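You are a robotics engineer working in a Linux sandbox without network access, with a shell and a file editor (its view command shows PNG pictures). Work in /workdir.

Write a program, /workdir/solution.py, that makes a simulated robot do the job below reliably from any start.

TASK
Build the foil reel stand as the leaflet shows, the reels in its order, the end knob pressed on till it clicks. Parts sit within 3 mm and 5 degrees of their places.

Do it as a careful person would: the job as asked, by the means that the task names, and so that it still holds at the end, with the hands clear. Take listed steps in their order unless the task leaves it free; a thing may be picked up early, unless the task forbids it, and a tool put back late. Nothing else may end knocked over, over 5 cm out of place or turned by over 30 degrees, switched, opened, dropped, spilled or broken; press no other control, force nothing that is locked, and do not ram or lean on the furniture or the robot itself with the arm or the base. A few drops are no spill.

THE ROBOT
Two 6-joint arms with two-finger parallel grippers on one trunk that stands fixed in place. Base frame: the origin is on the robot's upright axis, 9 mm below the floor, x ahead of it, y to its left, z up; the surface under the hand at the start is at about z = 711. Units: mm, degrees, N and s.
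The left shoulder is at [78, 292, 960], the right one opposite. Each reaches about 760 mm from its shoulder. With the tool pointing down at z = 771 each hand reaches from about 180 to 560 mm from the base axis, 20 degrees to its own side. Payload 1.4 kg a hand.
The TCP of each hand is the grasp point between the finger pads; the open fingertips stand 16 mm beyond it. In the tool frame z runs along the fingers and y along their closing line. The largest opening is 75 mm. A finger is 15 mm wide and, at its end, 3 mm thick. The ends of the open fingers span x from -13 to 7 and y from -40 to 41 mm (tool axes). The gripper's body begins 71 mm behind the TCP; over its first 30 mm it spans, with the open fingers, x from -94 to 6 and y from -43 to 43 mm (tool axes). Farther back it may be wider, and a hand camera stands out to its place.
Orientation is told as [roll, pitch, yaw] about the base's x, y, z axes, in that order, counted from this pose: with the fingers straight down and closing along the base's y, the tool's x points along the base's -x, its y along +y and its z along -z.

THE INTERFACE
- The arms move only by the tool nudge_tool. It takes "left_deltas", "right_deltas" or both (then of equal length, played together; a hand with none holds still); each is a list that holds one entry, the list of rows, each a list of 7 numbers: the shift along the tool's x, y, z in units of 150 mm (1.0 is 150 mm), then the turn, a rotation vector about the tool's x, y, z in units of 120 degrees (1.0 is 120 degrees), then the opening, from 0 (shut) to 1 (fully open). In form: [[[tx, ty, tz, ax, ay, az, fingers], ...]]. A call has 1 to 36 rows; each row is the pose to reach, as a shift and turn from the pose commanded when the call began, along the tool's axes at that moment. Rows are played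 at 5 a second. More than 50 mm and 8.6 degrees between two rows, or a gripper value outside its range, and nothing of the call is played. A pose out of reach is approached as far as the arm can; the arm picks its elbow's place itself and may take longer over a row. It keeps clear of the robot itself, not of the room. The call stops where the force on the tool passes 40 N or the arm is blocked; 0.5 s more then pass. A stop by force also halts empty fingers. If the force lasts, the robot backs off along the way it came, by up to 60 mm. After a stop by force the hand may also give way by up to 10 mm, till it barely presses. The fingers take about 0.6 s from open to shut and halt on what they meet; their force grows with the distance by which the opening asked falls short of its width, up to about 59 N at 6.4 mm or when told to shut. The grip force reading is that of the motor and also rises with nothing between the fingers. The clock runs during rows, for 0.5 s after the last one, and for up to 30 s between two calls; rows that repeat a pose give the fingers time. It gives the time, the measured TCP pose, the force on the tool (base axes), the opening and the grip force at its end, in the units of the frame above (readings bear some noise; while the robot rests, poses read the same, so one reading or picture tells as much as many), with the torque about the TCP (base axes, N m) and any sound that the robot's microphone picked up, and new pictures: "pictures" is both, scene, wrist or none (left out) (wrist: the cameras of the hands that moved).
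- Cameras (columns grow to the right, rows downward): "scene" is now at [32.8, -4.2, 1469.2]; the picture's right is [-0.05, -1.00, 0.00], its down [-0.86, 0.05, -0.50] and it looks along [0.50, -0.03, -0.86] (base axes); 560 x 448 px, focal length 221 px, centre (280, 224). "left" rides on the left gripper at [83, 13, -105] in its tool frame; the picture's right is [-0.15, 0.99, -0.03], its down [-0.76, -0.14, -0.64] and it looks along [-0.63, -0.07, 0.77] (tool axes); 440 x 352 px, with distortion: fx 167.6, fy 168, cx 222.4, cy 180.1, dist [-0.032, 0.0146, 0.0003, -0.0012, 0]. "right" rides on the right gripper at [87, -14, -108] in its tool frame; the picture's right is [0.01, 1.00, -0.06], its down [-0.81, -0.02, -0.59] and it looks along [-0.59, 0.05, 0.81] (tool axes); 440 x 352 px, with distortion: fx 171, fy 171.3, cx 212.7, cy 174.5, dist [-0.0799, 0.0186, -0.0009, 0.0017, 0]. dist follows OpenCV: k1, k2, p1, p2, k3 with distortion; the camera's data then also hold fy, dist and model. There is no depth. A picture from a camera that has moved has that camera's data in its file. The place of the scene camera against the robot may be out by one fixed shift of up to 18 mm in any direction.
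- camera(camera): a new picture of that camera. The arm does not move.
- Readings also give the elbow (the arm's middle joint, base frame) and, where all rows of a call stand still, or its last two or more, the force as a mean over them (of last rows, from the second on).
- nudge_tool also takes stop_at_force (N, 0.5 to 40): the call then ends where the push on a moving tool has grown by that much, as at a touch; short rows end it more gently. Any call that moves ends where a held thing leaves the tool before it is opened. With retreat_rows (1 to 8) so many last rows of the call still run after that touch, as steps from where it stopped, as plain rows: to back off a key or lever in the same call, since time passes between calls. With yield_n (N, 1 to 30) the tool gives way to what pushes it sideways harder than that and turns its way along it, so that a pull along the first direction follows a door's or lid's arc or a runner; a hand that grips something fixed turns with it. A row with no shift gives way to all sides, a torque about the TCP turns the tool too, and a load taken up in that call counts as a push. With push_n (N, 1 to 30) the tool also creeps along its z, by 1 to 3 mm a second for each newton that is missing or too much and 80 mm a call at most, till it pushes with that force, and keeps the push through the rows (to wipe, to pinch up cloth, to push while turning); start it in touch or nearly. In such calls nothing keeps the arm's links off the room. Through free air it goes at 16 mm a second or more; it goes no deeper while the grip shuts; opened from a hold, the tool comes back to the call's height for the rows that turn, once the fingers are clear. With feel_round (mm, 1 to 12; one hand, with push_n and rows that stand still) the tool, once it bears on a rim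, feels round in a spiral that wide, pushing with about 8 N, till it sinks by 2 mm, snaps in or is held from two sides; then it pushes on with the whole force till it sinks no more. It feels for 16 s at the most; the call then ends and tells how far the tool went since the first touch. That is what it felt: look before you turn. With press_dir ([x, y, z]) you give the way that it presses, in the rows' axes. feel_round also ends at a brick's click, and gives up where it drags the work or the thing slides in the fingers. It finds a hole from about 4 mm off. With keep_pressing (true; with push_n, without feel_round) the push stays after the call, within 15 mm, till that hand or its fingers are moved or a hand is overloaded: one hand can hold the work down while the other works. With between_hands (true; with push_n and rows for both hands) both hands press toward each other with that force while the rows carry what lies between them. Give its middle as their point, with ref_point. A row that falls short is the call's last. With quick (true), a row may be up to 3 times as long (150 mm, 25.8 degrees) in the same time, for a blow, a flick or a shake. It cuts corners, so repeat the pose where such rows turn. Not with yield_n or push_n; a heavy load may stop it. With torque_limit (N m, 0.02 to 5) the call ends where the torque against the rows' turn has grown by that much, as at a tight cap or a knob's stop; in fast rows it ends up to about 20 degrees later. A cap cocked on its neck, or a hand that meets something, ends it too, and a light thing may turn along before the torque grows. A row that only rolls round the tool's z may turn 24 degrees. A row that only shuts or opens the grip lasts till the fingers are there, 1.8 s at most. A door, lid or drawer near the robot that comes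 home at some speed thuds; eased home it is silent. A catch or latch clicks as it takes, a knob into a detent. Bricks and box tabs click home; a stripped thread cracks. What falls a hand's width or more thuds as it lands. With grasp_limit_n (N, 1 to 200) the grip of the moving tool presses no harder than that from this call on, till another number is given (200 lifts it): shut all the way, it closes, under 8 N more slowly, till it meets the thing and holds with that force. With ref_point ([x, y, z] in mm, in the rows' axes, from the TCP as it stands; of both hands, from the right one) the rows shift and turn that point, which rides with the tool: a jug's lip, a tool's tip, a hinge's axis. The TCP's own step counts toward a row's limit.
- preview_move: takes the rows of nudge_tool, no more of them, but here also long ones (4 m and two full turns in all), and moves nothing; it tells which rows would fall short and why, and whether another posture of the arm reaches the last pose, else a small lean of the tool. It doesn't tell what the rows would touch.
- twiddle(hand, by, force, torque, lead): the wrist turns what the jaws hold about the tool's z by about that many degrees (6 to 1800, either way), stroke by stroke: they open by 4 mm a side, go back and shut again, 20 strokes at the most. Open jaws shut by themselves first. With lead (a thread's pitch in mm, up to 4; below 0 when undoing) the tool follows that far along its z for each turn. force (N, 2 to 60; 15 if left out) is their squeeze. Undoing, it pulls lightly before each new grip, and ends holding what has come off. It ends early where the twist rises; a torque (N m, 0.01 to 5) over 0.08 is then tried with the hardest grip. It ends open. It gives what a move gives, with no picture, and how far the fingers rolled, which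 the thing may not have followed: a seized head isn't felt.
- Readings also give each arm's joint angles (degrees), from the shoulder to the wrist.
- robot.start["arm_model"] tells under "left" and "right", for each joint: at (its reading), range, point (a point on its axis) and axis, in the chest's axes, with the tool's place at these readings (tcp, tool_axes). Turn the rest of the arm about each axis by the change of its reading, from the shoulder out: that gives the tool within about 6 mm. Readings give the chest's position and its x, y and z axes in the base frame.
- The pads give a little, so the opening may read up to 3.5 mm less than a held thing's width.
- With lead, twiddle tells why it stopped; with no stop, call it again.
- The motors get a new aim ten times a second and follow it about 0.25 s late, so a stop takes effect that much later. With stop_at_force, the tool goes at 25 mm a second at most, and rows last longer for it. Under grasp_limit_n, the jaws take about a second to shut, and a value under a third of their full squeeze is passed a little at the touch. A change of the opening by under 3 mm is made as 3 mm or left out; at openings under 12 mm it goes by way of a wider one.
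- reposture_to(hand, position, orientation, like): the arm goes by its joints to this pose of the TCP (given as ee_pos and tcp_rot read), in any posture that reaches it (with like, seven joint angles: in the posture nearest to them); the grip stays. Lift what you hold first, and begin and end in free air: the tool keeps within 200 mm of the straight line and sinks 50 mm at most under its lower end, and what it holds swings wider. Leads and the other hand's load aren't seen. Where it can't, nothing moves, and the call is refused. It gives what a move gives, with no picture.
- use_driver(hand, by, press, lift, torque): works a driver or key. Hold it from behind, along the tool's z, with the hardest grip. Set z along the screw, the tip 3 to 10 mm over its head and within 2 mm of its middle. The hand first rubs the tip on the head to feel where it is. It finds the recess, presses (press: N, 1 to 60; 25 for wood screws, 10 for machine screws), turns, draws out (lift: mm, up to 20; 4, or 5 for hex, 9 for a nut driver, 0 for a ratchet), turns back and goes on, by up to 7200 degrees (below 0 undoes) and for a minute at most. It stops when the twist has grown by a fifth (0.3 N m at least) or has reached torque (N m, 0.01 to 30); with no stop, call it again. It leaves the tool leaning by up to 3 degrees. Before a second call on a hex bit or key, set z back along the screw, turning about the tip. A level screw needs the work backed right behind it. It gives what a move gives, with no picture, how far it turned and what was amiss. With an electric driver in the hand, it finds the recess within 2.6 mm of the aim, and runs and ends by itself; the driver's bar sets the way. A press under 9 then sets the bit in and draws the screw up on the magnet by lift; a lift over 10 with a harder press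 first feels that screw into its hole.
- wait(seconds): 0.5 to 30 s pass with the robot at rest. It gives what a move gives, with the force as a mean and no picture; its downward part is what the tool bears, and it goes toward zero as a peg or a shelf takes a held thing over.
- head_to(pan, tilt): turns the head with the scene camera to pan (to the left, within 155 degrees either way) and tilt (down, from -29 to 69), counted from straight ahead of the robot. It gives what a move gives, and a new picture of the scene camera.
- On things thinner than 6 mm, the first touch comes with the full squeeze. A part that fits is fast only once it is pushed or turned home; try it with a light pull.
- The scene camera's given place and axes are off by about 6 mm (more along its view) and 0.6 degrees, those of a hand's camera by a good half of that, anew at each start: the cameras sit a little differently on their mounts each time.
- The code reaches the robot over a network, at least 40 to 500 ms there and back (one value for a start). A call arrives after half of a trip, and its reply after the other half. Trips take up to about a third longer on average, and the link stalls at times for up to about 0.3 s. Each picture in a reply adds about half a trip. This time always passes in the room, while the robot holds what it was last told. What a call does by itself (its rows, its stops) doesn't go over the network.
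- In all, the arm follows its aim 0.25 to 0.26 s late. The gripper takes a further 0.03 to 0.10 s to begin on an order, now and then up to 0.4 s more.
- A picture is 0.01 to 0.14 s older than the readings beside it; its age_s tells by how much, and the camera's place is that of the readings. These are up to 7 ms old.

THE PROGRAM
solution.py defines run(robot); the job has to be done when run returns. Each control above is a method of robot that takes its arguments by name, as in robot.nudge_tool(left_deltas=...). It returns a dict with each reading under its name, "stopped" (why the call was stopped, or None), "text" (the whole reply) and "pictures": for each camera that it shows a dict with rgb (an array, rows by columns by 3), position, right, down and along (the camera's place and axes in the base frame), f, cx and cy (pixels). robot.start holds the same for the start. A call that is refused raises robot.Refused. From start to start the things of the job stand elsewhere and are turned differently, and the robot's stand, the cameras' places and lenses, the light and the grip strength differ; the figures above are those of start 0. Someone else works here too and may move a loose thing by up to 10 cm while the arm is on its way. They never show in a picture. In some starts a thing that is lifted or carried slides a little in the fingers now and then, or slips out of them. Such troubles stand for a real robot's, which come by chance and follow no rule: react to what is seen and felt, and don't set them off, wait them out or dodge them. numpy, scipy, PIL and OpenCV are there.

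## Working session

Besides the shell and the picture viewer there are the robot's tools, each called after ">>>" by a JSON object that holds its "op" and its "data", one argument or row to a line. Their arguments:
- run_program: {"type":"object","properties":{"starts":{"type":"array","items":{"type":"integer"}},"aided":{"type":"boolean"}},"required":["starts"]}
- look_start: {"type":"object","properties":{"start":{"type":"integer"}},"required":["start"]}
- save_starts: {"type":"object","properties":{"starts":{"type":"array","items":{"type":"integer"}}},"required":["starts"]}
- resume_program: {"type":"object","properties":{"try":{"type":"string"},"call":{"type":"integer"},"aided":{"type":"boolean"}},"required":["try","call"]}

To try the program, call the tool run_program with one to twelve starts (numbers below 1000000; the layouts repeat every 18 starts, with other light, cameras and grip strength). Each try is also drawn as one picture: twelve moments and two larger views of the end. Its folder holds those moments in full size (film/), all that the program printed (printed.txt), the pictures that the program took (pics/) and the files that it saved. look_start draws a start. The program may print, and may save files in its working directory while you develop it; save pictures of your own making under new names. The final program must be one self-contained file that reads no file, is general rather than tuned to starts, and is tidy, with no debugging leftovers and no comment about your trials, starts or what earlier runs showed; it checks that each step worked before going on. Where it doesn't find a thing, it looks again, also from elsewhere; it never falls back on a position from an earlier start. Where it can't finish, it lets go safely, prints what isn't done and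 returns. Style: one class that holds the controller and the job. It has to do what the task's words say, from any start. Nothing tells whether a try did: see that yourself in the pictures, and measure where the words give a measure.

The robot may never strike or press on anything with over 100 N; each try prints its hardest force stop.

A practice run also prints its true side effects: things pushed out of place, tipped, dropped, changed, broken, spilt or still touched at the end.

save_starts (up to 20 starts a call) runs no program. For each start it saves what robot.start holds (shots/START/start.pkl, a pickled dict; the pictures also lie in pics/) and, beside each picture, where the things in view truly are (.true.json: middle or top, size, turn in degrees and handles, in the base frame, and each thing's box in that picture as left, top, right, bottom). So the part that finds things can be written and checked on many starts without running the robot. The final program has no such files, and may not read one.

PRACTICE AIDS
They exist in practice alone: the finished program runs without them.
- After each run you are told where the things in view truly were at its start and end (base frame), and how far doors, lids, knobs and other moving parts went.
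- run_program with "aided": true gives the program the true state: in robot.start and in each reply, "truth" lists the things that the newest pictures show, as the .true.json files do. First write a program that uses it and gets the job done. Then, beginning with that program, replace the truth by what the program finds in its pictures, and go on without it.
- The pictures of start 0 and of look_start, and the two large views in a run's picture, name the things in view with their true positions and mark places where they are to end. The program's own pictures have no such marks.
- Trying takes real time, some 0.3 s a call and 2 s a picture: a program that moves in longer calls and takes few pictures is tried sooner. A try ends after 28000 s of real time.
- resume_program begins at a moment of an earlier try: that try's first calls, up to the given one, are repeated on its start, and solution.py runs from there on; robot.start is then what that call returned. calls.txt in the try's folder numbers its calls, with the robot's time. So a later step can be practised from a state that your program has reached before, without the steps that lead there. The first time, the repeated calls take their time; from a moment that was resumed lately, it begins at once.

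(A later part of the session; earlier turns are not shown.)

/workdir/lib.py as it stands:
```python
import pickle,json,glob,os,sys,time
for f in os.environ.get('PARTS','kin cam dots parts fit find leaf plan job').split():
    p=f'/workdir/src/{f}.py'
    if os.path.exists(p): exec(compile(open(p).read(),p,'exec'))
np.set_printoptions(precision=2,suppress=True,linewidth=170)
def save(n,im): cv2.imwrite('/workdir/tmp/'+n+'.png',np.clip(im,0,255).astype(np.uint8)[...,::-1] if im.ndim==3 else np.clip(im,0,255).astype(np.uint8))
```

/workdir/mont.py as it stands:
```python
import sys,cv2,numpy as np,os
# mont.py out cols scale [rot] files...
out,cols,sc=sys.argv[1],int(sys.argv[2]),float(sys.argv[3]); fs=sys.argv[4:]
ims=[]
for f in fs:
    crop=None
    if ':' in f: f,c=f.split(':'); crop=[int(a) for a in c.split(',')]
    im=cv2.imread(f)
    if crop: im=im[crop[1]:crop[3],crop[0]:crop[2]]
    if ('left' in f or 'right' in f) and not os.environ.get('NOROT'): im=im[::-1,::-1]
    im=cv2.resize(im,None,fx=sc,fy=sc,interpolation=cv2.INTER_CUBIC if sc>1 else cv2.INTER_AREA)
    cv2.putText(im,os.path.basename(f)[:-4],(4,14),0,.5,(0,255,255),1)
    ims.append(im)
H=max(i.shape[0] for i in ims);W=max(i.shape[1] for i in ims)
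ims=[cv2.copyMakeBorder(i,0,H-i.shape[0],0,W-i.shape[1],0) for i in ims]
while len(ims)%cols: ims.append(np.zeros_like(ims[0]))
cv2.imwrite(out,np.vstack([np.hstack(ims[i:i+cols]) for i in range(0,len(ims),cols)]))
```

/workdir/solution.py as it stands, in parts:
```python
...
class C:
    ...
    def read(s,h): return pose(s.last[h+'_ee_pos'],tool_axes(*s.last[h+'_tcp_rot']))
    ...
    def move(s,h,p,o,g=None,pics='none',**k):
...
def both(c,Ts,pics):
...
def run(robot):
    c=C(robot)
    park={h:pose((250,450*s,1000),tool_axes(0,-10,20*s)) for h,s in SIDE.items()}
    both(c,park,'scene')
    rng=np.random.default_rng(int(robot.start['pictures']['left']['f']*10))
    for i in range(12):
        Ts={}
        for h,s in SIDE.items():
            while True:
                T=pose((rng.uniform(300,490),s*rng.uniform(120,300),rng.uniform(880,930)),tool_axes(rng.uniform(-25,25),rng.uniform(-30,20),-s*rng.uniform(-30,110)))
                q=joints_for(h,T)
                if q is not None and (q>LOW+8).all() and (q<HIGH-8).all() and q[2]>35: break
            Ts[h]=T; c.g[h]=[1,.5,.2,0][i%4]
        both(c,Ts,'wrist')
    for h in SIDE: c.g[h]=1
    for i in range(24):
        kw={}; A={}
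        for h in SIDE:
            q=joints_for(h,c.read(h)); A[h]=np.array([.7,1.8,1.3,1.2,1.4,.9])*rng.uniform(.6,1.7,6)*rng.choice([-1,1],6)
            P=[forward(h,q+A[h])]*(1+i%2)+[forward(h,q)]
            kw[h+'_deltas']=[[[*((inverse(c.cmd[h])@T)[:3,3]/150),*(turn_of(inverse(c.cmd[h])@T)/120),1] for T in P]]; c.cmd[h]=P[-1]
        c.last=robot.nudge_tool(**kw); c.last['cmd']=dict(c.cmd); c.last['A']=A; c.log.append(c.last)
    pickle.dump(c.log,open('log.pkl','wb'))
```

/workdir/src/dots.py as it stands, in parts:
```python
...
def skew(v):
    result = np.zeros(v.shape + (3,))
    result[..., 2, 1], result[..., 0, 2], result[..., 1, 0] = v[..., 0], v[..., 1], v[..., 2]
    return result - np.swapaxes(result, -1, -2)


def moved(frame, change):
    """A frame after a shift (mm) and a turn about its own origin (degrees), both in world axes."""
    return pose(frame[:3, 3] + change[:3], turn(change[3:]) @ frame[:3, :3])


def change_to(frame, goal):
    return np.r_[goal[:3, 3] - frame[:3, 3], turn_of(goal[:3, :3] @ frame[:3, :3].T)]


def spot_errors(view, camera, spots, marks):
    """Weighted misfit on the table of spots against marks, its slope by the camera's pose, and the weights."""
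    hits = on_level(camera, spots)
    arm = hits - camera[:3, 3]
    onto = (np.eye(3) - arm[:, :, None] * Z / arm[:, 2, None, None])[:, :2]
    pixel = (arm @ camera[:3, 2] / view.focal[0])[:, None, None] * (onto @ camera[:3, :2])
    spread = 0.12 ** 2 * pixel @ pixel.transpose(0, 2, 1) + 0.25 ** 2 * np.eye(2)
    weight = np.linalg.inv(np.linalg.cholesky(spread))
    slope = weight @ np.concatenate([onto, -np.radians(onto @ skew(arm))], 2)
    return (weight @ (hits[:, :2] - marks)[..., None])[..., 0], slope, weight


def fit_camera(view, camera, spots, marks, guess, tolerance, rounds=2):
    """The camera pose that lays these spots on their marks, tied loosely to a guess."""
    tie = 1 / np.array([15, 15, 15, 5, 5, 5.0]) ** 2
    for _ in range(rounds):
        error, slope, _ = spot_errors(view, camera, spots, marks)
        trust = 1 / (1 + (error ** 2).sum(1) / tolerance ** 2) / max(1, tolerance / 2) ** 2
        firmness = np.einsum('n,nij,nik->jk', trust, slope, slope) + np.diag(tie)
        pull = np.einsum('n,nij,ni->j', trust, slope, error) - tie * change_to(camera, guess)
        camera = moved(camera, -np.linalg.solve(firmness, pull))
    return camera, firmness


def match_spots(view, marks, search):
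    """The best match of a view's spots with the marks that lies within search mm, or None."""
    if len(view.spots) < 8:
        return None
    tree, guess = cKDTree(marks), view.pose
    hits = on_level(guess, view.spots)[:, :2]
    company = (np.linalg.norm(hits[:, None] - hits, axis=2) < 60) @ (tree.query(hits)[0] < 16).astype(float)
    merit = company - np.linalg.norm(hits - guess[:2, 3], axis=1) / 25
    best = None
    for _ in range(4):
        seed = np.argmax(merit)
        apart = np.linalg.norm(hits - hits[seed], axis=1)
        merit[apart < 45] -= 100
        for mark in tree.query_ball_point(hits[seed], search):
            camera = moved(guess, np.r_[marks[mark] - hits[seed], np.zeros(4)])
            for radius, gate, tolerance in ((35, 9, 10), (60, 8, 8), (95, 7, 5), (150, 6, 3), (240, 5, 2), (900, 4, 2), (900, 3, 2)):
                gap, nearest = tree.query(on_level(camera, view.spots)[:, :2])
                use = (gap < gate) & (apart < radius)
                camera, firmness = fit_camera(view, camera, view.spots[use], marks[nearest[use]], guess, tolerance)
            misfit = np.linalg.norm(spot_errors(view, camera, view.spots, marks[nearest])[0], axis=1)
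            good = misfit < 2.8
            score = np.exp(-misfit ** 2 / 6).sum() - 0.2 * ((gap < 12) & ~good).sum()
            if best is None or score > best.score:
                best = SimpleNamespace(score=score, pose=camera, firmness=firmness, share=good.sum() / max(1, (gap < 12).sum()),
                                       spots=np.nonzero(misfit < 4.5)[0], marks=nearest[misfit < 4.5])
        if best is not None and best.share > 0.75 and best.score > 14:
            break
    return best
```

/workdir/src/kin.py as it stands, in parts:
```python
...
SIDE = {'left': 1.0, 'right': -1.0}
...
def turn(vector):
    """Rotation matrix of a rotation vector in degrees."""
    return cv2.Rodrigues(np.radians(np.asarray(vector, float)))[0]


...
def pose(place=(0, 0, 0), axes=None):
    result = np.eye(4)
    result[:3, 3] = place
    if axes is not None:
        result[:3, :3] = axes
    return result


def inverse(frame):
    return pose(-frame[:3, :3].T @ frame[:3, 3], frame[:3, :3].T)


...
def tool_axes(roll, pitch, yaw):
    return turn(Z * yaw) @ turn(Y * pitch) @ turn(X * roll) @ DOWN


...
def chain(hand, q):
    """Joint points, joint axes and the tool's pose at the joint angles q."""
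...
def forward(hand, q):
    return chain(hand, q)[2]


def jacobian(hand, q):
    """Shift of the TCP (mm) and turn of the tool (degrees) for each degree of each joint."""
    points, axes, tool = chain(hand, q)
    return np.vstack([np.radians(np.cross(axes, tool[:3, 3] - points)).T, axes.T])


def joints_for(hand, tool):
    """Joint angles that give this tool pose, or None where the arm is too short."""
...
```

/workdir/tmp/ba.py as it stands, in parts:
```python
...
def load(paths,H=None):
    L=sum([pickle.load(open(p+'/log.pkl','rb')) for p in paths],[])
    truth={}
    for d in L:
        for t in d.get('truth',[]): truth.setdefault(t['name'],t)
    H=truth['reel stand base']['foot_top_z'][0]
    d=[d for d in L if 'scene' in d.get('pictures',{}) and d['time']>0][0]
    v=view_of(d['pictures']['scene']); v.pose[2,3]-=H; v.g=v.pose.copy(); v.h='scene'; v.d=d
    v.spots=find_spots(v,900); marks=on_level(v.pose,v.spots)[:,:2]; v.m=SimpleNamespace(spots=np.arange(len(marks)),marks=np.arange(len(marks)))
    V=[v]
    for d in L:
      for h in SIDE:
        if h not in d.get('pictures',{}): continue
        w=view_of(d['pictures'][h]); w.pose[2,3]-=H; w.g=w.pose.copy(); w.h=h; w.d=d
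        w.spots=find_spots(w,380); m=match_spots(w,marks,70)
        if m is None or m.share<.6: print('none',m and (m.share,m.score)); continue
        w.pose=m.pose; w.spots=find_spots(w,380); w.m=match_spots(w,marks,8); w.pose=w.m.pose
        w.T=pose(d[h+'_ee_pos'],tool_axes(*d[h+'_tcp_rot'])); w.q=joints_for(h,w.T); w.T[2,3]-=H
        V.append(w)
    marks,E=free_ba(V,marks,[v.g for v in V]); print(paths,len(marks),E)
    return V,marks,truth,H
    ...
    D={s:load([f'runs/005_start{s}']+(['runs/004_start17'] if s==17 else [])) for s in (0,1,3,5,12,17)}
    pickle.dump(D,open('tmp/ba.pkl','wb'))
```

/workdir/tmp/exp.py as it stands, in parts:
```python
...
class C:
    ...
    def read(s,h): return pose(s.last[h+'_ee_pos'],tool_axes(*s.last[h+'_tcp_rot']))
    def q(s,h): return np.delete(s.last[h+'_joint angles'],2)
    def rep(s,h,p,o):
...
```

```bash
cd /workdir; cat > tmp/k.py <<'EOF'
from lib import *
def qq(d,h):
    q=np.delete(d[h+'_joint angles'],2); T=pose(d[h+'_ee_pos'],tool_axes(*d[h+'_tcp_rot']))
    w=1/np.array([.1,.1,.1,.06,.06,.06]); J=jacobian(h,q)*w[:,None]
    return q+np.linalg.solve(J.T@J+np.eye(6)/.05**2,J.T@(w*change_to(forward(h,q),T)))
im=np.full((4*220,6*300,3),255,np.uint8); row=0
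for s in (0,1,3,5,12,17):
  L=pickle.load(open(f'runs/005_start{s}/log.pkl','rb'))
  for h in SIDE:
    lag=np.array([joints_for(h,d['cmd'][h])-qq(d,h) for d in L[1:14]])
    print(s,h,np.array([np.median(l[l>.2]) for l in lag.T]),np.array([np.median(l[l<-.2]) for l in lag.T]),np.array([np.std(l[l>.2]) for l in lag.T]))
    if s not in(0,3): continue
    for j in range(6):
        for x in range(-3,4): cv2.line(im,(j*300+150+x*45,row*220+5),(j*300+150+x*45,row*220+215),(220,220,220))
        for y in (-1,-.5,0,.5,1): cv2.line(im,(j*300+5,row*220+110+int(y*70)),(j*300+295,row*220+110+int(y*70)),(220,220,220))
    for i in range(14,38):
        A=L[i]['A'][h]; d=qq(L[i],h)-qq(L[i-1],h)
        for j in range(6): cv2.circle(im,(int(j*300+150+A[j]*45),int(row*220+110-d[j]*70)),2,(255,0,0) if i%2 else (0,0,255),-1)
    row+=1
save('a',im)
EOF
./py tmp/k.py
```

```text
0 left [0.32 1.19 1.09 1.02 1.19 0.94] [-0.32 -1.35 -1.18 -1.26 -1.17 -0.8 ] [0.07 0.17 0.14 0.1  0.07 0.09]
0 right [0.41 1.35 0.93 0.86 1.09 0.74] [-0.39 -1.28 -1.25 -1.14 -1.07 -0.79] [0.13 0.35 0.17 0.16 0.09 0.08]
1 left [0.39 0.95 0.83 1.3  1.15 0.9 ] [-0.42 -1.19 -1.29 -1.22 -1.11 -0.94] [0.09 0.22 0.27 0.1  0.11 0.16]
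1 right [0.6  1.26 0.72 1.1  0.98 0.7 ] [-0.4  -1.21 -1.16 -1.01 -0.98 -0.82] [0.1  0.27 0.26 0.19 0.13 0.13]
3 left [0.32 1.28 0.95 1.25 1.13 1.01] [-0.43 -1.36 -1.33 -1.25 -1.18 -1.06] [0.08 0.39 0.27 0.21 0.12 0.16]
3 right [0.43 1.14 0.96 1.03 0.88 0.78] [-0.5  -1.39 -1.   -1.33 -0.91 -0.85] [0.07 0.26 0.15 0.28 0.15 0.11]
5 left [0.29 1.09 1.   0.84 0.71 0.78] [-0.45 -1.35 -1.09 -0.93 -1.08 -0.82] [0.04 0.16 0.22 0.1  0.21 0.13]
5 right [0.49 1.21 0.81 1.14 1.24 0.84] [-0.54 -1.22 -1.15 -1.04 -1.16 -0.77] [0.1  0.22 0.16 0.45 0.17 0.12]
12 left [0.47 1.13 0.74 1.05 1.17 0.88] [-0.41 -1.43 -1.39 -0.96 -1.07 -0.8 ] [0.09 0.32 0.28 0.33 0.08 0.14]
12 right [0.34 1.32 0.74 1.03 0.99 0.95] [-0.66 -1.18 -1.04 -1.3  -1.07 -1.  ] [0.11 0.16 0.32 0.15 0.25 0.2 ]
17 left [0.51 1.35 1.02 1.44 1.14 1.07] [-0.42 -1.3  -1.34 -1.47 -1.11 -0.86] [0.18 0.28 0.31 0.22 0.11 0.17]
17 right [0.41 1.24 0.9  1.   1.16 0.56] [-0.6  -1.34 -1.17 -0.98 -1.32 -0.88] [0.12 0.32 0.15 0.18 0.12 0.1 ]
```

View /workdir/tmp/a.png

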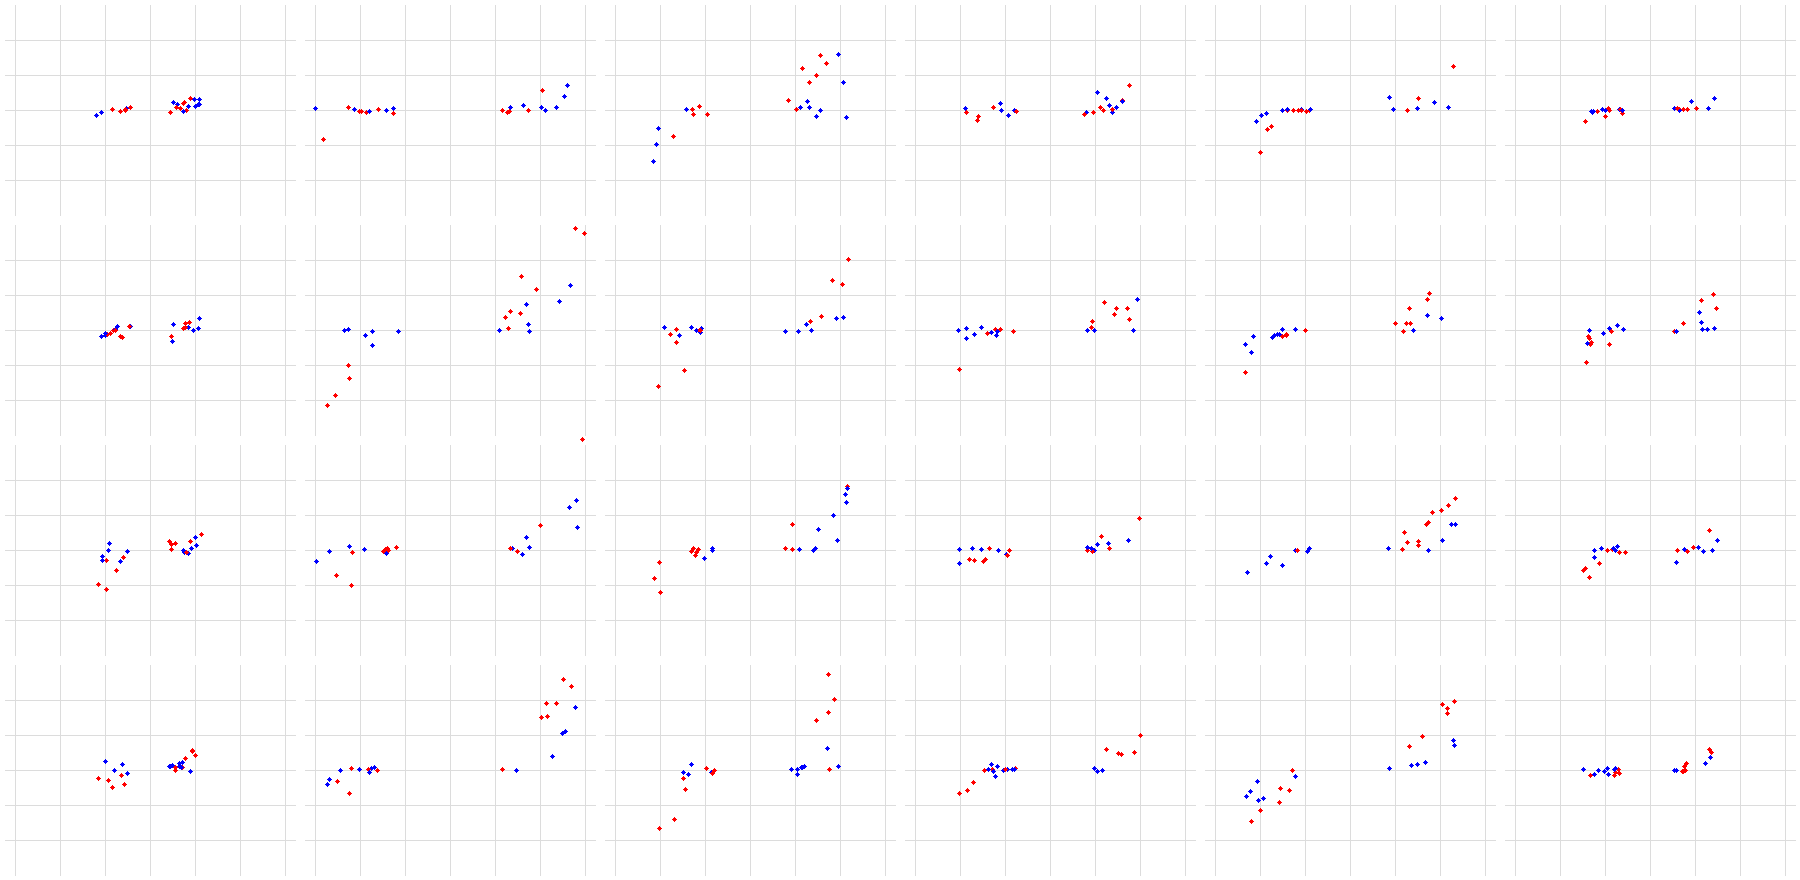

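```bash
cd /workdir; python3 - <<'EOF'
s=open('solution.py').read()
s=s[:s.index("    for h in SIDE: c.g[h]=1\n")].replace('for i in range(12)','for i in range(4)').replace('[1,.5,.2,0][i%4]','1')
s+='''    if abs(robot.start['pictures']['scene']['f']-271.7)<.1:
        both(c,{'left':pose((400,200,900),tool_axes(0,0,0)),'right':pose((400,-200,900),tool_axes(0,-20,90))},'none')
        c.move('right',(420,-80,930),(0,-20,90))
        c.move('right',(420,-80,930),(0,-20,90))
        both(c,{'left':pose((380,50,800),tool_axes(0,0,0)),'right':pose((400,-50,900),tool_axes(0,-30,90))},'both')
        both(c,{'left':pose((380,50,800),tool_axes(0,0,0)),'right':pose((380,-0,850),tool_axes(0,-45,90))},'wrist')
        both(c,{'left':pose((380,50,800),tool_axes(0,0,0)),'right':pose((380,-50,1020),tool_axes(0,-45,90))},'wrist')
        both(c,{'left':pose((380,70,800),tool_axes(0,0,-80)),'right':pose((380,-90,990),tool_axes(0,-45,90))},'wrist')
        c.g['left']=0
        both(c,{'left':pose((380,70,800),tool_axes(0,0,-80)),'right':pose((380,-70,900),tool_axes(0,-45,90))},'wrist')
        both(c,{'left':pose((380,50,800),tool_axes(0,0,0)),'right':pose((380,-70,850),tool_axes(0,-45,90))},'none')
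        both(c,{'left':pose((380,50,800),tool_axes(0,0,0)),'right':pose((385,40,820),tool_axes(0,-60,90))},'wrist')
    pickle.dump(c.log,open('log.pkl','wb'))
'''
open('solution.py','w').write(s)
EOF
```

```text
(no output)
```

>>> {"op": "run_program", "data": {
  "starts": [17],
  "aided": true
}}

```text
start 17: the program ran to its end; ended at 36 s after 15 calls; force stops 0; side effects: reel base is still touched; picture: runs/006_start17/film.png
truly, at the start (base frame, mm): reel stand base middle [499.0, -58.0, 707.0], turned -80.0 degrees; stand cheek middle [466.0, 203.0, 750.0], turned -90.0 degrees; stand cheek middle [468.0, 136.0, 750.0], turned -92.0 degrees; copper foil reel middle [312.0, 118.0, 726.0], turned -114.0 degrees; silver foil reel middle [311.0, 242.0, 726.0], turned 85.0 degrees; red foil reel middle [312.0, 56.0, 726.0], turned -114.0 degrees; dark foil reel middle [311.0, 180.0, 726.0], turned -118.0 degrees; steel spindle middle [285.0, -280.0, 713.0], turned -1.0 degrees; top bar middle [417.0, -330.0, 701.0], turned -16.0 degrees; blue end knob middle [283.0, -77.0, 709.0], turned -90.0 degrees; leaflet middle [692.0, -127.0, 834.0], turned -92.0 degrees
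truly, at the end (base frame, mm): reel stand base middle [511.0, -36.0, 707.0], turned -85.0 degrees; stand cheek middle [466.0, 203.0, 750.0], turned -90.0 degrees; stand cheek middle [468.0, 136.0, 750.0], turned -92.0 degrees; copper foil reel middle [312.0, 118.0, 726.0], turned -114.0 degrees; silver foil reel middle [311.0, 242.0, 726.0], turned 85.0 degrees; red foil reel middle [312.0, 56.0, 726.0], turned -114.0 degrees; dark foil reel middle [311.0, 180.0, 726.0], turned -118.0 degrees; steel spindle middle [285.0, -280.0, 713.0], turned -1.0 degrees; top bar middle [417.0, -330.0, 701.0], turned -16.0 degrees; blue end knob middle [283.0, -77.0, 709.0], turned -90.0 degrees; leaflet middle [692.0, -127.0, 834.0], turned -92.0 degrees
7 right [420. -80. 930.] [-0.5  0.6  5.1] [-0.2  -1.3   0.88 -0.7  -0.8  -0.45] None [-4.9, -2.9, -2.0]
8 right [420. -80. 930.] [-0.7  0.5  5. ] [-0.2  -1.3   0.88 -0.7  -0.8  -0.45] None [-4.6, -2.8, -1.4]
```

```bash
cd /workdir; P=runs/006_start17/pics; python3 mont.py tmp/a.png 3 1.4 $(ls $P/*_right.png | tail -n 6)
```

```text
(no output)
```

View /workdir/tmp/a.png

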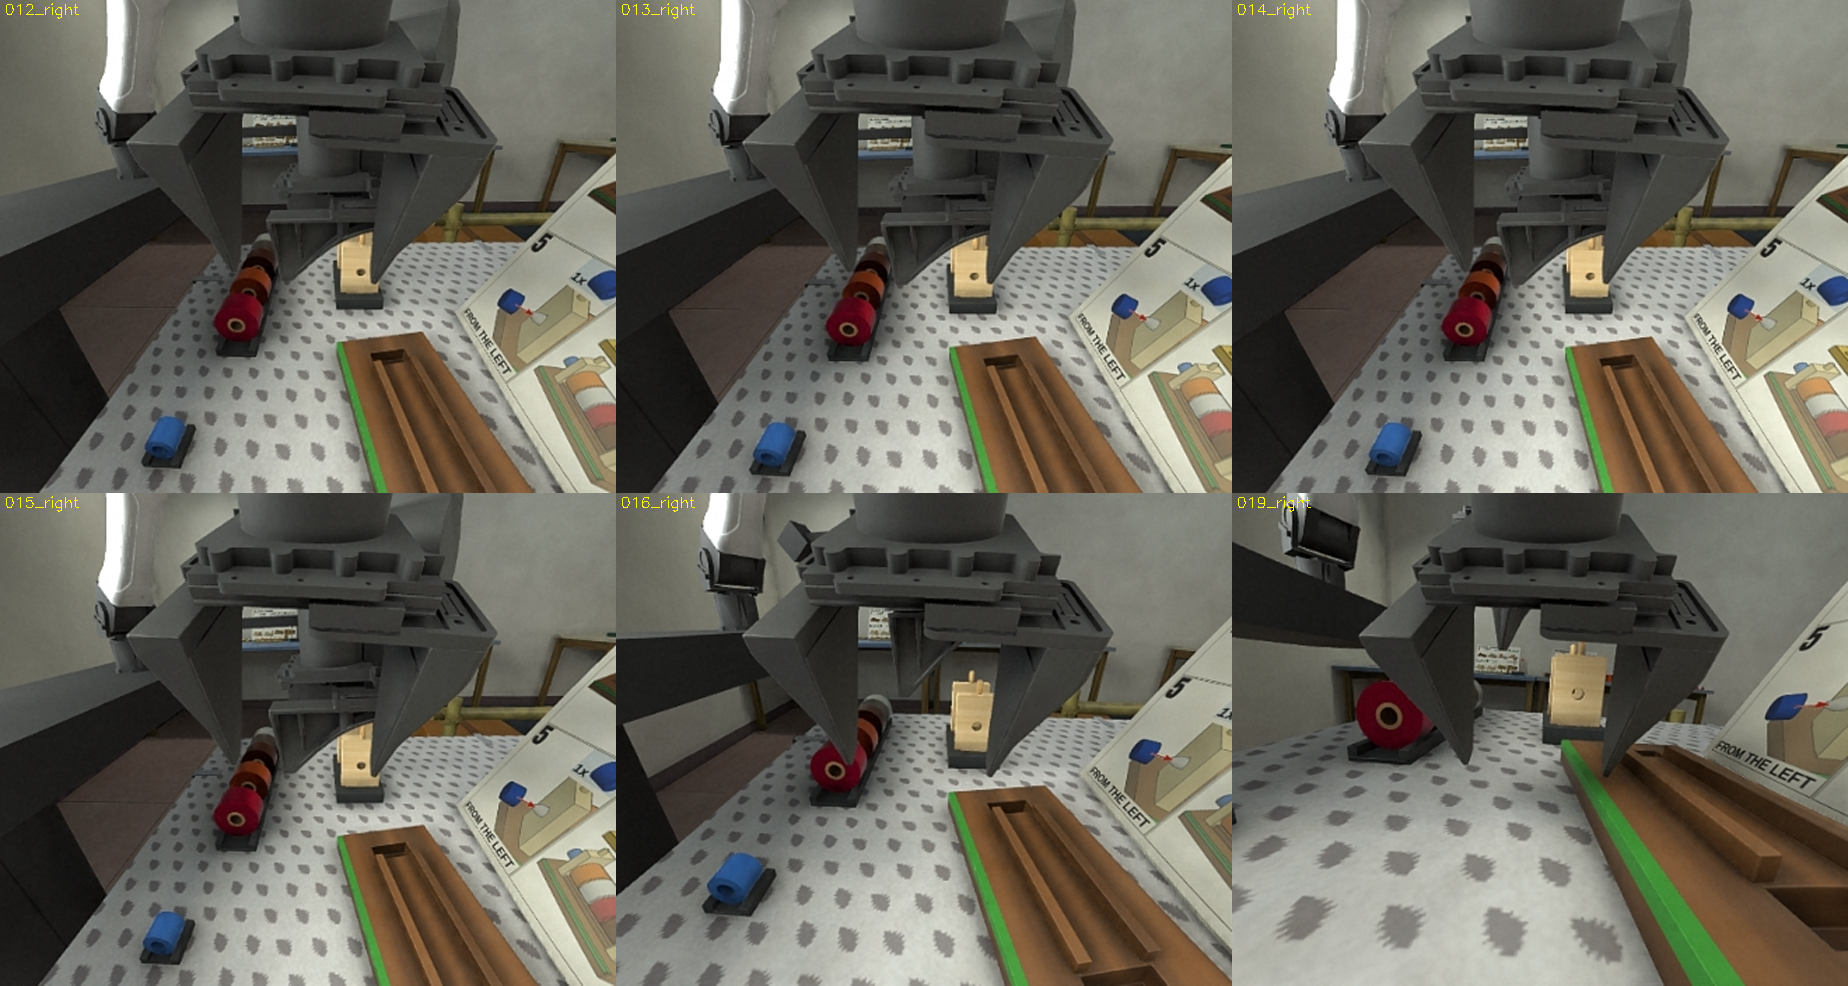

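```bash
cd /workdir; cat > tmp/k.py <<'EOF'
from lib import *
L=pickle.load(open('runs/006_start17/log.pkl','rb'))
for d in L[9:]+pickle.load(open('runs/003_start17/log.pkl','rb'))[2:4]:
    print(d['time'],[(d[h+'_ee_pos'],d[h+'_tcp_rot']) for h in SIDE],d['stopped'],[l for l in d['text'].split('\n') if not l.startswith(('left_','right_','chest','head','time','left joints','right joints'))])
print([k for k in L[10] if k not in L[3]])
EOF
./py tmp/k.py; P=runs/006_start17/pics; python3 mont.py tmp/a.png 2 5 $P/012_right.png:150,130,270,290 $P/012_scene.png:150,60,330,220
```

```text
25.5 [([378.4, 71.4, 813.0], [1.4, 0.8, -1.1]), ([403.9, -58.0, 889.4], [1.0, -27.5, 89.3])] None ['left hand out of reach, approached as far as the arm can: row 5 (row 5: the arm would meet the other arm; short by 15.0 mm and 0.0 degrees)']
26.5 [([379.8, 70.0, 814.2], [1.3, 0.6, -0.8]), ([405.4, -55.4, 890.8], [0.6, -28.1, 89.3])] None ['right hand out of reach, approached as far as the arm can: row 1 (row 1: the arm would meet the other arm; short by 12.0 mm and 2.0 degrees)']
27.4 [([379.8, 70.0, 814.2], [1.3, 0.6, -0.8]), ([405.4, -55.3, 890.8], [0.6, -28.1, 89.2])] None ['right hand out of reach, approached as far as the arm can: row 1 (row 1: the arm would meet the other arm; short by 23.0 mm and 0.0 degrees)']
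28.3 [([379.8, 70.0, 814.2], [1.3, 0.6, -0.8]), ([402.6, -57.3, 886.6], [1.1, -27.9, 89.0])] None ['left hand out of reach, approached as far as the arm can: row 1 (row 1: the arm would meet the other arm; short by 4.0 mm and 7.0 degrees)']
30.4 [([381.0, 68.7, 815.1], [1.1, 0.3, -0.6]), ([406.4, -55.4, 814.8], [-1.3, -29.7, 90.2])] None []
34.0 [([397.7, 59.7, 797.8], [2.0, -1.6, 78.7]), ([407.0, -66.3, 768.4], [-1.4, -29.7, 90.2])] None []
35.6 [([397.9, 59.7, 797.9], [1.9, -1.5, 78.8]), ([424.7, -8.6, 736.5], [-4.8, -39.7, 91.4])] None ['right hand out of reach, approached as far as the arm can: row 5 (row 5: the arm would meet the other arm; short by 17.0 mm and 2.0 degrees)']
8.4 [([298.5, 349.6, 949.7], [0.8, 1.7, 0.4]), ([508.1, -84.5, 964.9], [3.5, -15.9, 0.0])] None ['right hand out of reach, approached as far as the arm can: row 12 (row 12: joint 4 at its end (1 is at the shoulder); short by 11.0 mm and 0.0 degrees)']
9.2 [([298.5, 349.6, 949.7], [0.8, 1.7, 0.3]), ([509.7, -85.6, 965.2], [3.5, -16.2, -0.2])] None ['right hand out of reach, approached as far as the arm can: row 1 (row 1: joint 4 at its end (1 is at the shoulder); short by 21.0 mm and 0.0 degrees)']
['right hand out of reach, approached as far as the arm can']
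```

View /workdir/tmp/a.png

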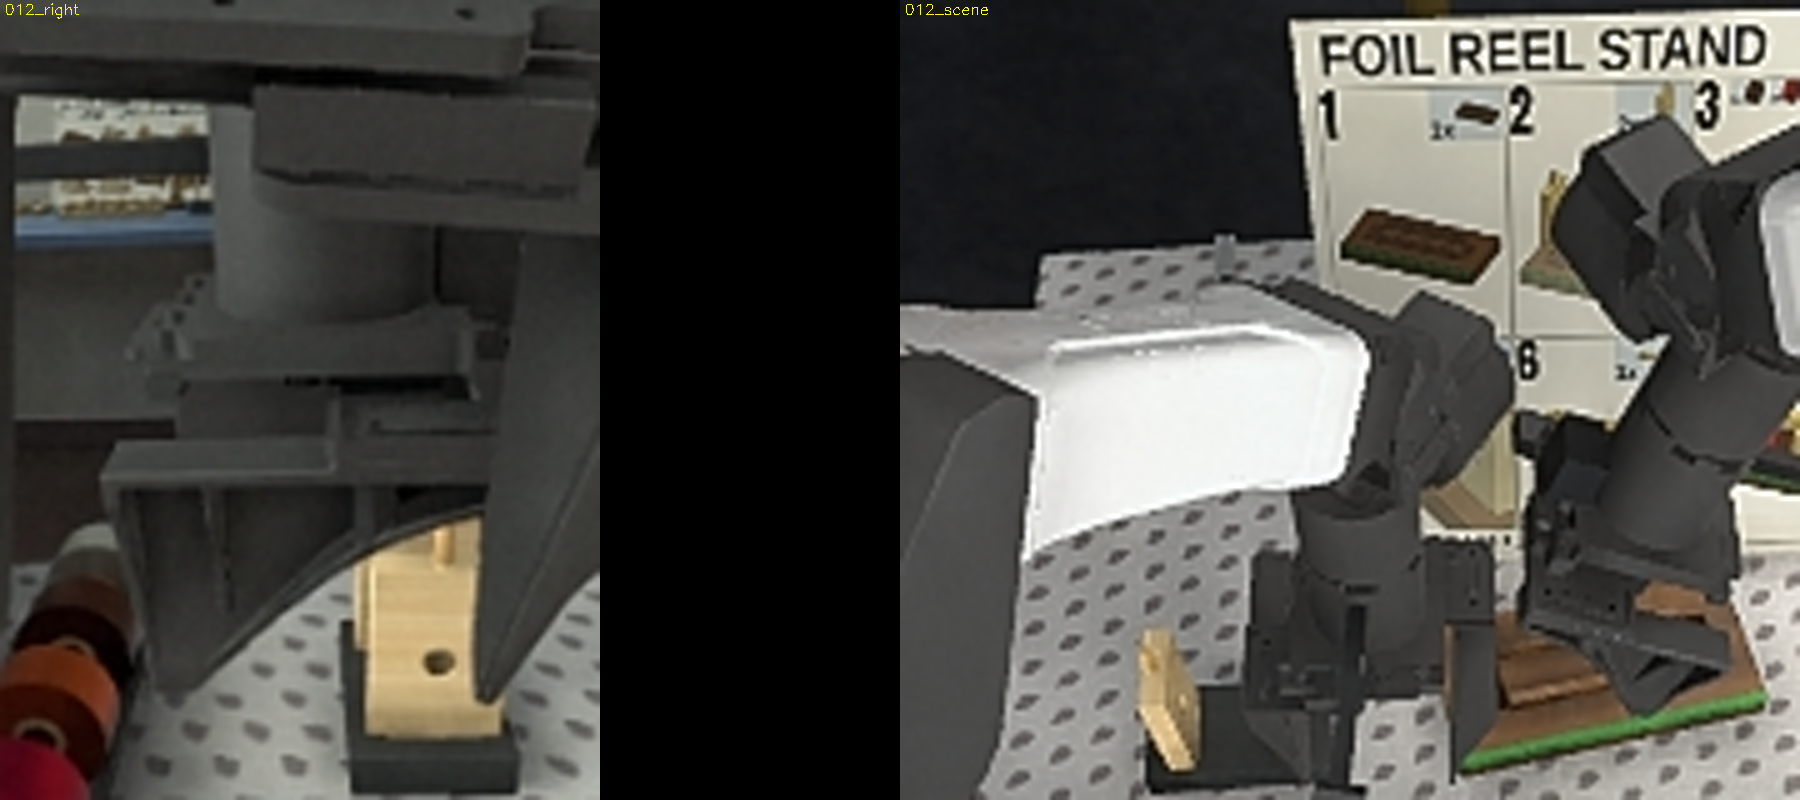

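```bash
cd /workdir; python3 - <<'EOF'
s=open('src/dots.py').read()
a=s.index('def spot_errors'); b=s.index('def fit_camera')
s=s[:a]+'''def spot_errors(view, camera, spots, marks):
    """Weighted misfit of marks against spots, with its slopes by the camera's pose and by the marks."""
    arm = np.c_[marks, np.zeros(len(marks))] - camera[:3, 3]
    local = arm @ camera[:3, :3]
    depth = np.maximum(local[:, 2:], 10.0)
    by_point = (np.eye(3) - spots[:, :, None] * Z)[:, :2] @ camera[:3, :3].T / depth[..., None]
    by_mark = by_point[..., :2]
    spread = (0.08 / view.focal[0]) ** 2 * np.eye(2) + 0.15 ** 2 * by_mark @ by_mark.transpose(0, 2, 1)
    weight = np.linalg.inv(np.linalg.cholesky(spread))
    error = weight @ (local / depth - spots)[:, :2, None]
    return error[..., 0], weight @ np.concatenate([-by_point, np.radians(by_point @ skew(arm))], 2), weight @ by_mark


'''+s[b:]
s=s.replace("((35, 9, 10), (60, 8, 8), (95, 7, 5), (150, 6, 3), (240, 5, 2), (900, 4, 2), (900, 3, 2))","((35, 9, 16), (60, 8, 12), (95, 7, 8), (150, 6, 5), (240, 5, 3), (900, 4, 2), (900, 3, 2))").replace("misfit < 2.8","misfit < 4").replace("** 2 / 6)","** 2 / 12)").replace("misfit < 4.5","misfit < 6")
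open('src/dots.py','w').write(s)
EOF
sed -i 's/-W\[i\]/W[i]/; s/len(marks),E)/len(marks),E.mean())/' tmp/ba.py; ./py tmp/ba.py
cat > tmp/k.py <<'EOF'
from lib import *
from scipy.optimize import least_squares
D=pickle.load(open('tmp/ba.pkl','rb'))
def grav(h,q):
    P,A,T=chain(h,q)
    ms=[(1,(P[1]+P[2])/2,1.5),(2,(P[2]+P[3])/2,1.0),(3,P[4],.45),(5,P[5]+T[:3,2]*60,.9)]
    return np.array([sum(m*9.81*np.cross(A[j],c-P[j])@-Z/1000 for k,c,m in ms if k>=j) for j in range(6)])
for s,(V,marks,truth,H) in D.items():
  print('scene',change_to(V[0].g,V[0].pose))
  V=V[1:27]
  for v in V: v.G=grav(v.h,v.q); v.eye=inverse(v.T)@v.g; c=v.d.get('cmd'); v.sg=np.clip((joints_for(v.h,c[v.h])-v.q)/.3,-1,1) if c else np.zeros(6)
  for name,sig in [('+back',[3,1,1,1e-3,1e-3]),('+base',[3,1,1,1e-3,1])]:
    S=np.r_[[30,30,30,3,3],np.tile(np.r_[np.repeat(sig[:4],6),np.array([5,5,5,1,1,1])*sig[4],3,3,3,.4,.4,.4],2)]
    def res(x,pr=True):
        p=x*S; r=[]
        for v in V:
            a=p[5:41] if v.h=='left' else p[41:]
            T=forward(v.h,v.q+a[:6]+a[6:12]*v.G+a[12:18]*v.sg+a[18:24]*(v.q-[0,30,90,50,90,0])/100)
            B=pose([60,300*SIDE[v.h],900]); T=moved(B,a[24:30])@inverse(B)@T; T[2,3]-=H
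            C=T@moved(v.eye,a[30:36])
            M=v.pose.copy(); M[:3,3]=(M[:3,3]-[400,0,0])*(1+p[4]/100); M=pose(p[:3]+[400,0,0],turn(Z*p[3]))@M
            r.append(change_to(C,M))
        r=np.array(r)
        return np.r_[(r/[.3,.3,.3,.07,.07,.07]).ravel(),x] if pr else r
    o=least_squares(res,np.zeros(len(S)),max_nfev=9); p=o.x*S
    print(s,name,res(o.x,False).std(0),p[:5])
    if name=='+base':
        for a in (p[5:41],p[41:]): print('    off',a[:6],'sag',a[7:11],'back',a[12:18],'base',a[24:30],'eye',a[30:])
EOF
./py tmp/k.py
```

```text
['runs/005_start0'] 264 0.6137982405608922
['runs/005_start1'] 362 0.6144805997662344
['runs/005_start3'] 317 0.661673801352467
['runs/005_start5'] 203 0.5532946702109485
['runs/005_start12'] 279 0.707005909031514
['runs/005_start17', 'runs/004_start17'] 357 0.6164257494152195
scene [ -1.9   16.17 -37.18  -0.24   0.51  -0.02]
0 +back [0.5  0.45 0.33 0.12 0.08 0.07] [-0.03  1.84  0.07  0.68  5.24]
0 +base [0.2  0.26 0.18 0.04 0.04 0.04] [-1.64  0.89  2.43  0.61  4.67]
    off [0.43 0.06 0.25 2.13 2.38 1.8 ] sag [ 0.04 -0.01  0.57  0.34] back [-0.19 -0.09 -0.05 -0.12 -0.19 -0.07] base [ 0.12 -2.56 -0.45  0.14 -0.83 -0.05] eye [-1.67  2.09  8.05 -0.06 -0.15 -0.13]
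    off [ 0.15  0.23 -0.18  1.73  0.33 -2.08] sag [0.04 0.07 0.32 0.55] back [-0.2  -0.08 -0.02 -0.14 -0.16 -0.08] base [-0.08  2.53  0.38  0.03 -0.79  0.02] eye [-0.09  2.12 -2.92 -0.02 -0.32 -0.11]
scene [ 25.78 -10.02 -49.21   0.04  -0.07  -0.46]
1 +back [0.31 0.23 0.42 0.1  0.07 0.08] [10.45  9.26  0.81  1.31  4.82]
1 +base [0.21 0.14 0.16 0.03 0.05 0.04] [8.67 9.14 1.4  1.39 4.91]
    off [-2.13  0.36  0.83  0.22 -2.96  0.75] sag [ 0.03 -0.13  0.62  0.77] back [-0.19 -0.05 -0.01 -0.16 -0.15 -0.11] base [ 1.23  1.1  -0.65  0.22 -1.12  0.24] eye [-3.48  0.37  2.97  0.01  0.18 -0.04]
    off [ 1.04 -0.42 -0.52 -3.15 -0.03 -0.27] sag [0.04 0.03 0.36 0.16] back [-0.19 -0.04 -0.03 -0.15 -0.21 -0.06] base [-1.47 -1.36  0.61 -0.01 -0.12  0.12] eye [-0.    1.03  4.17 -0.14  0.15 -0.04]
scene [ 19.25   0.33 -50.66  -0.02  -0.05   0.98]
3 +back [0.26 0.24 0.43 0.19 0.08 0.06] [12.1  -0.23  1.78 -0.95  6.45]
3 +base [0.22 0.22 0.18 0.03 0.06 0.05] [ 9.89  0.03  2.56 -0.84  6.52]
    off [-0.07  0.38 -0.97 -1.5  -0.76 -4.71] sag [0.03 0.21 0.63 0.7 ] back [-0.19 -0.05 -0.02 -0.11 -0.12 -0.11] base [-0.56  0.03  0.7   0.02 -1.11  0.01] eye [ 1.57 -0.79 -1.99  0.17 -0.3   0.12]
    off [-0.83  0.31 -0.28 -0.36 -2.52 -0.64] sag [ 0.05 -0.04  0.66  0.5 ] back [-0.21 -0.06 -0.05 -0.08 -0.15 -0.1 ] base [ 0.29 -0.03 -0.78  0.07 -1.06 -0.09] eye [-1.41 -1.34  2.32 -0.13 -0.19  0.05]
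scene [  4.15  -4.7  -40.32  -0.19  -0.38   0.47]
5 +back [0.23 0.21 0.31 0.2  0.08 0.05] [ 1.7  -9.85  5.26 -1.79  4.16]
5 +base [0.23 0.19 0.35 0.06 0.06 0.05] [-0.1  -8.86  4.   -1.59  4.16]
    off [ 0.86  0.01  0.27 -1.33  0.21 -2.  ] sag [ 0.04 -0.07  0.61  0.23] back [-0.18 -0.06 -0.02 -0.13 -0.13 -0.13] base [-1.11  0.14  1.    0.11 -0.98 -0.1 ] eye [-0.36 -0.79 -2.4   0.18 -0.11  0.07]
    off [-1.22 -0.23  0.93  1.73 -0.99  1.69] sag [ 0.07 -0.19  0.75  0.61] back [-0.19 -0.06  0.01 -0.09 -0.16 -0.11] base [ 1.11  0.11 -1.11  0.04 -1.04 -0.14] eye [ 5.75 -4.78 -3.43 -0.48  0.39  0.21]
scene [ 13.15  -5.25 -50.46   0.06   0.39   0.35]
12 +back [0.22 0.23 0.27 0.15 0.08 0.08] [ 0.55  1.04  2.   -0.86  5.45]
12 +base [0.17 0.24 0.18 0.04 0.06 0.06] [-0.75  1.4   1.83 -0.83  5.63]
    off [ 0.61  0.14  0.   -0.13  1.4  -1.39] sag [0.03 0.08 0.41 1.01] back [-0.18 -0.08 -0.05 -0.05 -0.08 -0.11] base [-0.35  0.77  1.28 -0.07 -0.73 -0.07] eye [ 4.6  -0.23 -1.79  0.19  0.21  0.03]
    off [-0.01 -0.01  0.17  0.59 -0.26  3.2 ] sag [ 0.06 -0.01  0.8   1.06] back [-0.19 -0.07  0.01 -0.04 -0.1  -0.09] base [ 0.37 -0.81 -1.33 -0.03 -1.07 -0.  ] eye [-1.15 -1.56  2.69 -0.1  -0.17  0.13]
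scene [ 16.23   5.08 -60.01   0.24   0.69   0.51]
17 +back [0.27 0.35 0.24 0.1  0.07 0.06] [ -0.37 -11.36   2.35  -2.42   7.08]
17 +base [0.19 0.24 0.18 0.04 0.05 0.04] [-1.61 -9.15  2.71 -2.17  7.02]
    off [ 2.02 -0.1  -0.4  -0.21  2.1  -0.33] sag [ 0.07 -0.02  0.73  0.72] back [-0.19 -0.09 -0.05 -0.12 -0.18 -0.1 ] base [-1.59 -0.54  0.39 -0.3  -0.65 -0.22] eye [-1.29 -0.47 -1.99  0.04 -0.35  0.03]
    off [-1.33  0.05  0.18  3.76  1.    1.58] sag [0.04 0.06 0.54 0.53] back [-0.19 -0.08  0.01 -0.07 -0.14 -0.08] base [ 1.63  0.79 -0.47 -0.14 -0.86 -0.15] eye [ 6.09 -0.03 -1.86  0.1   0.22  0.01]
```

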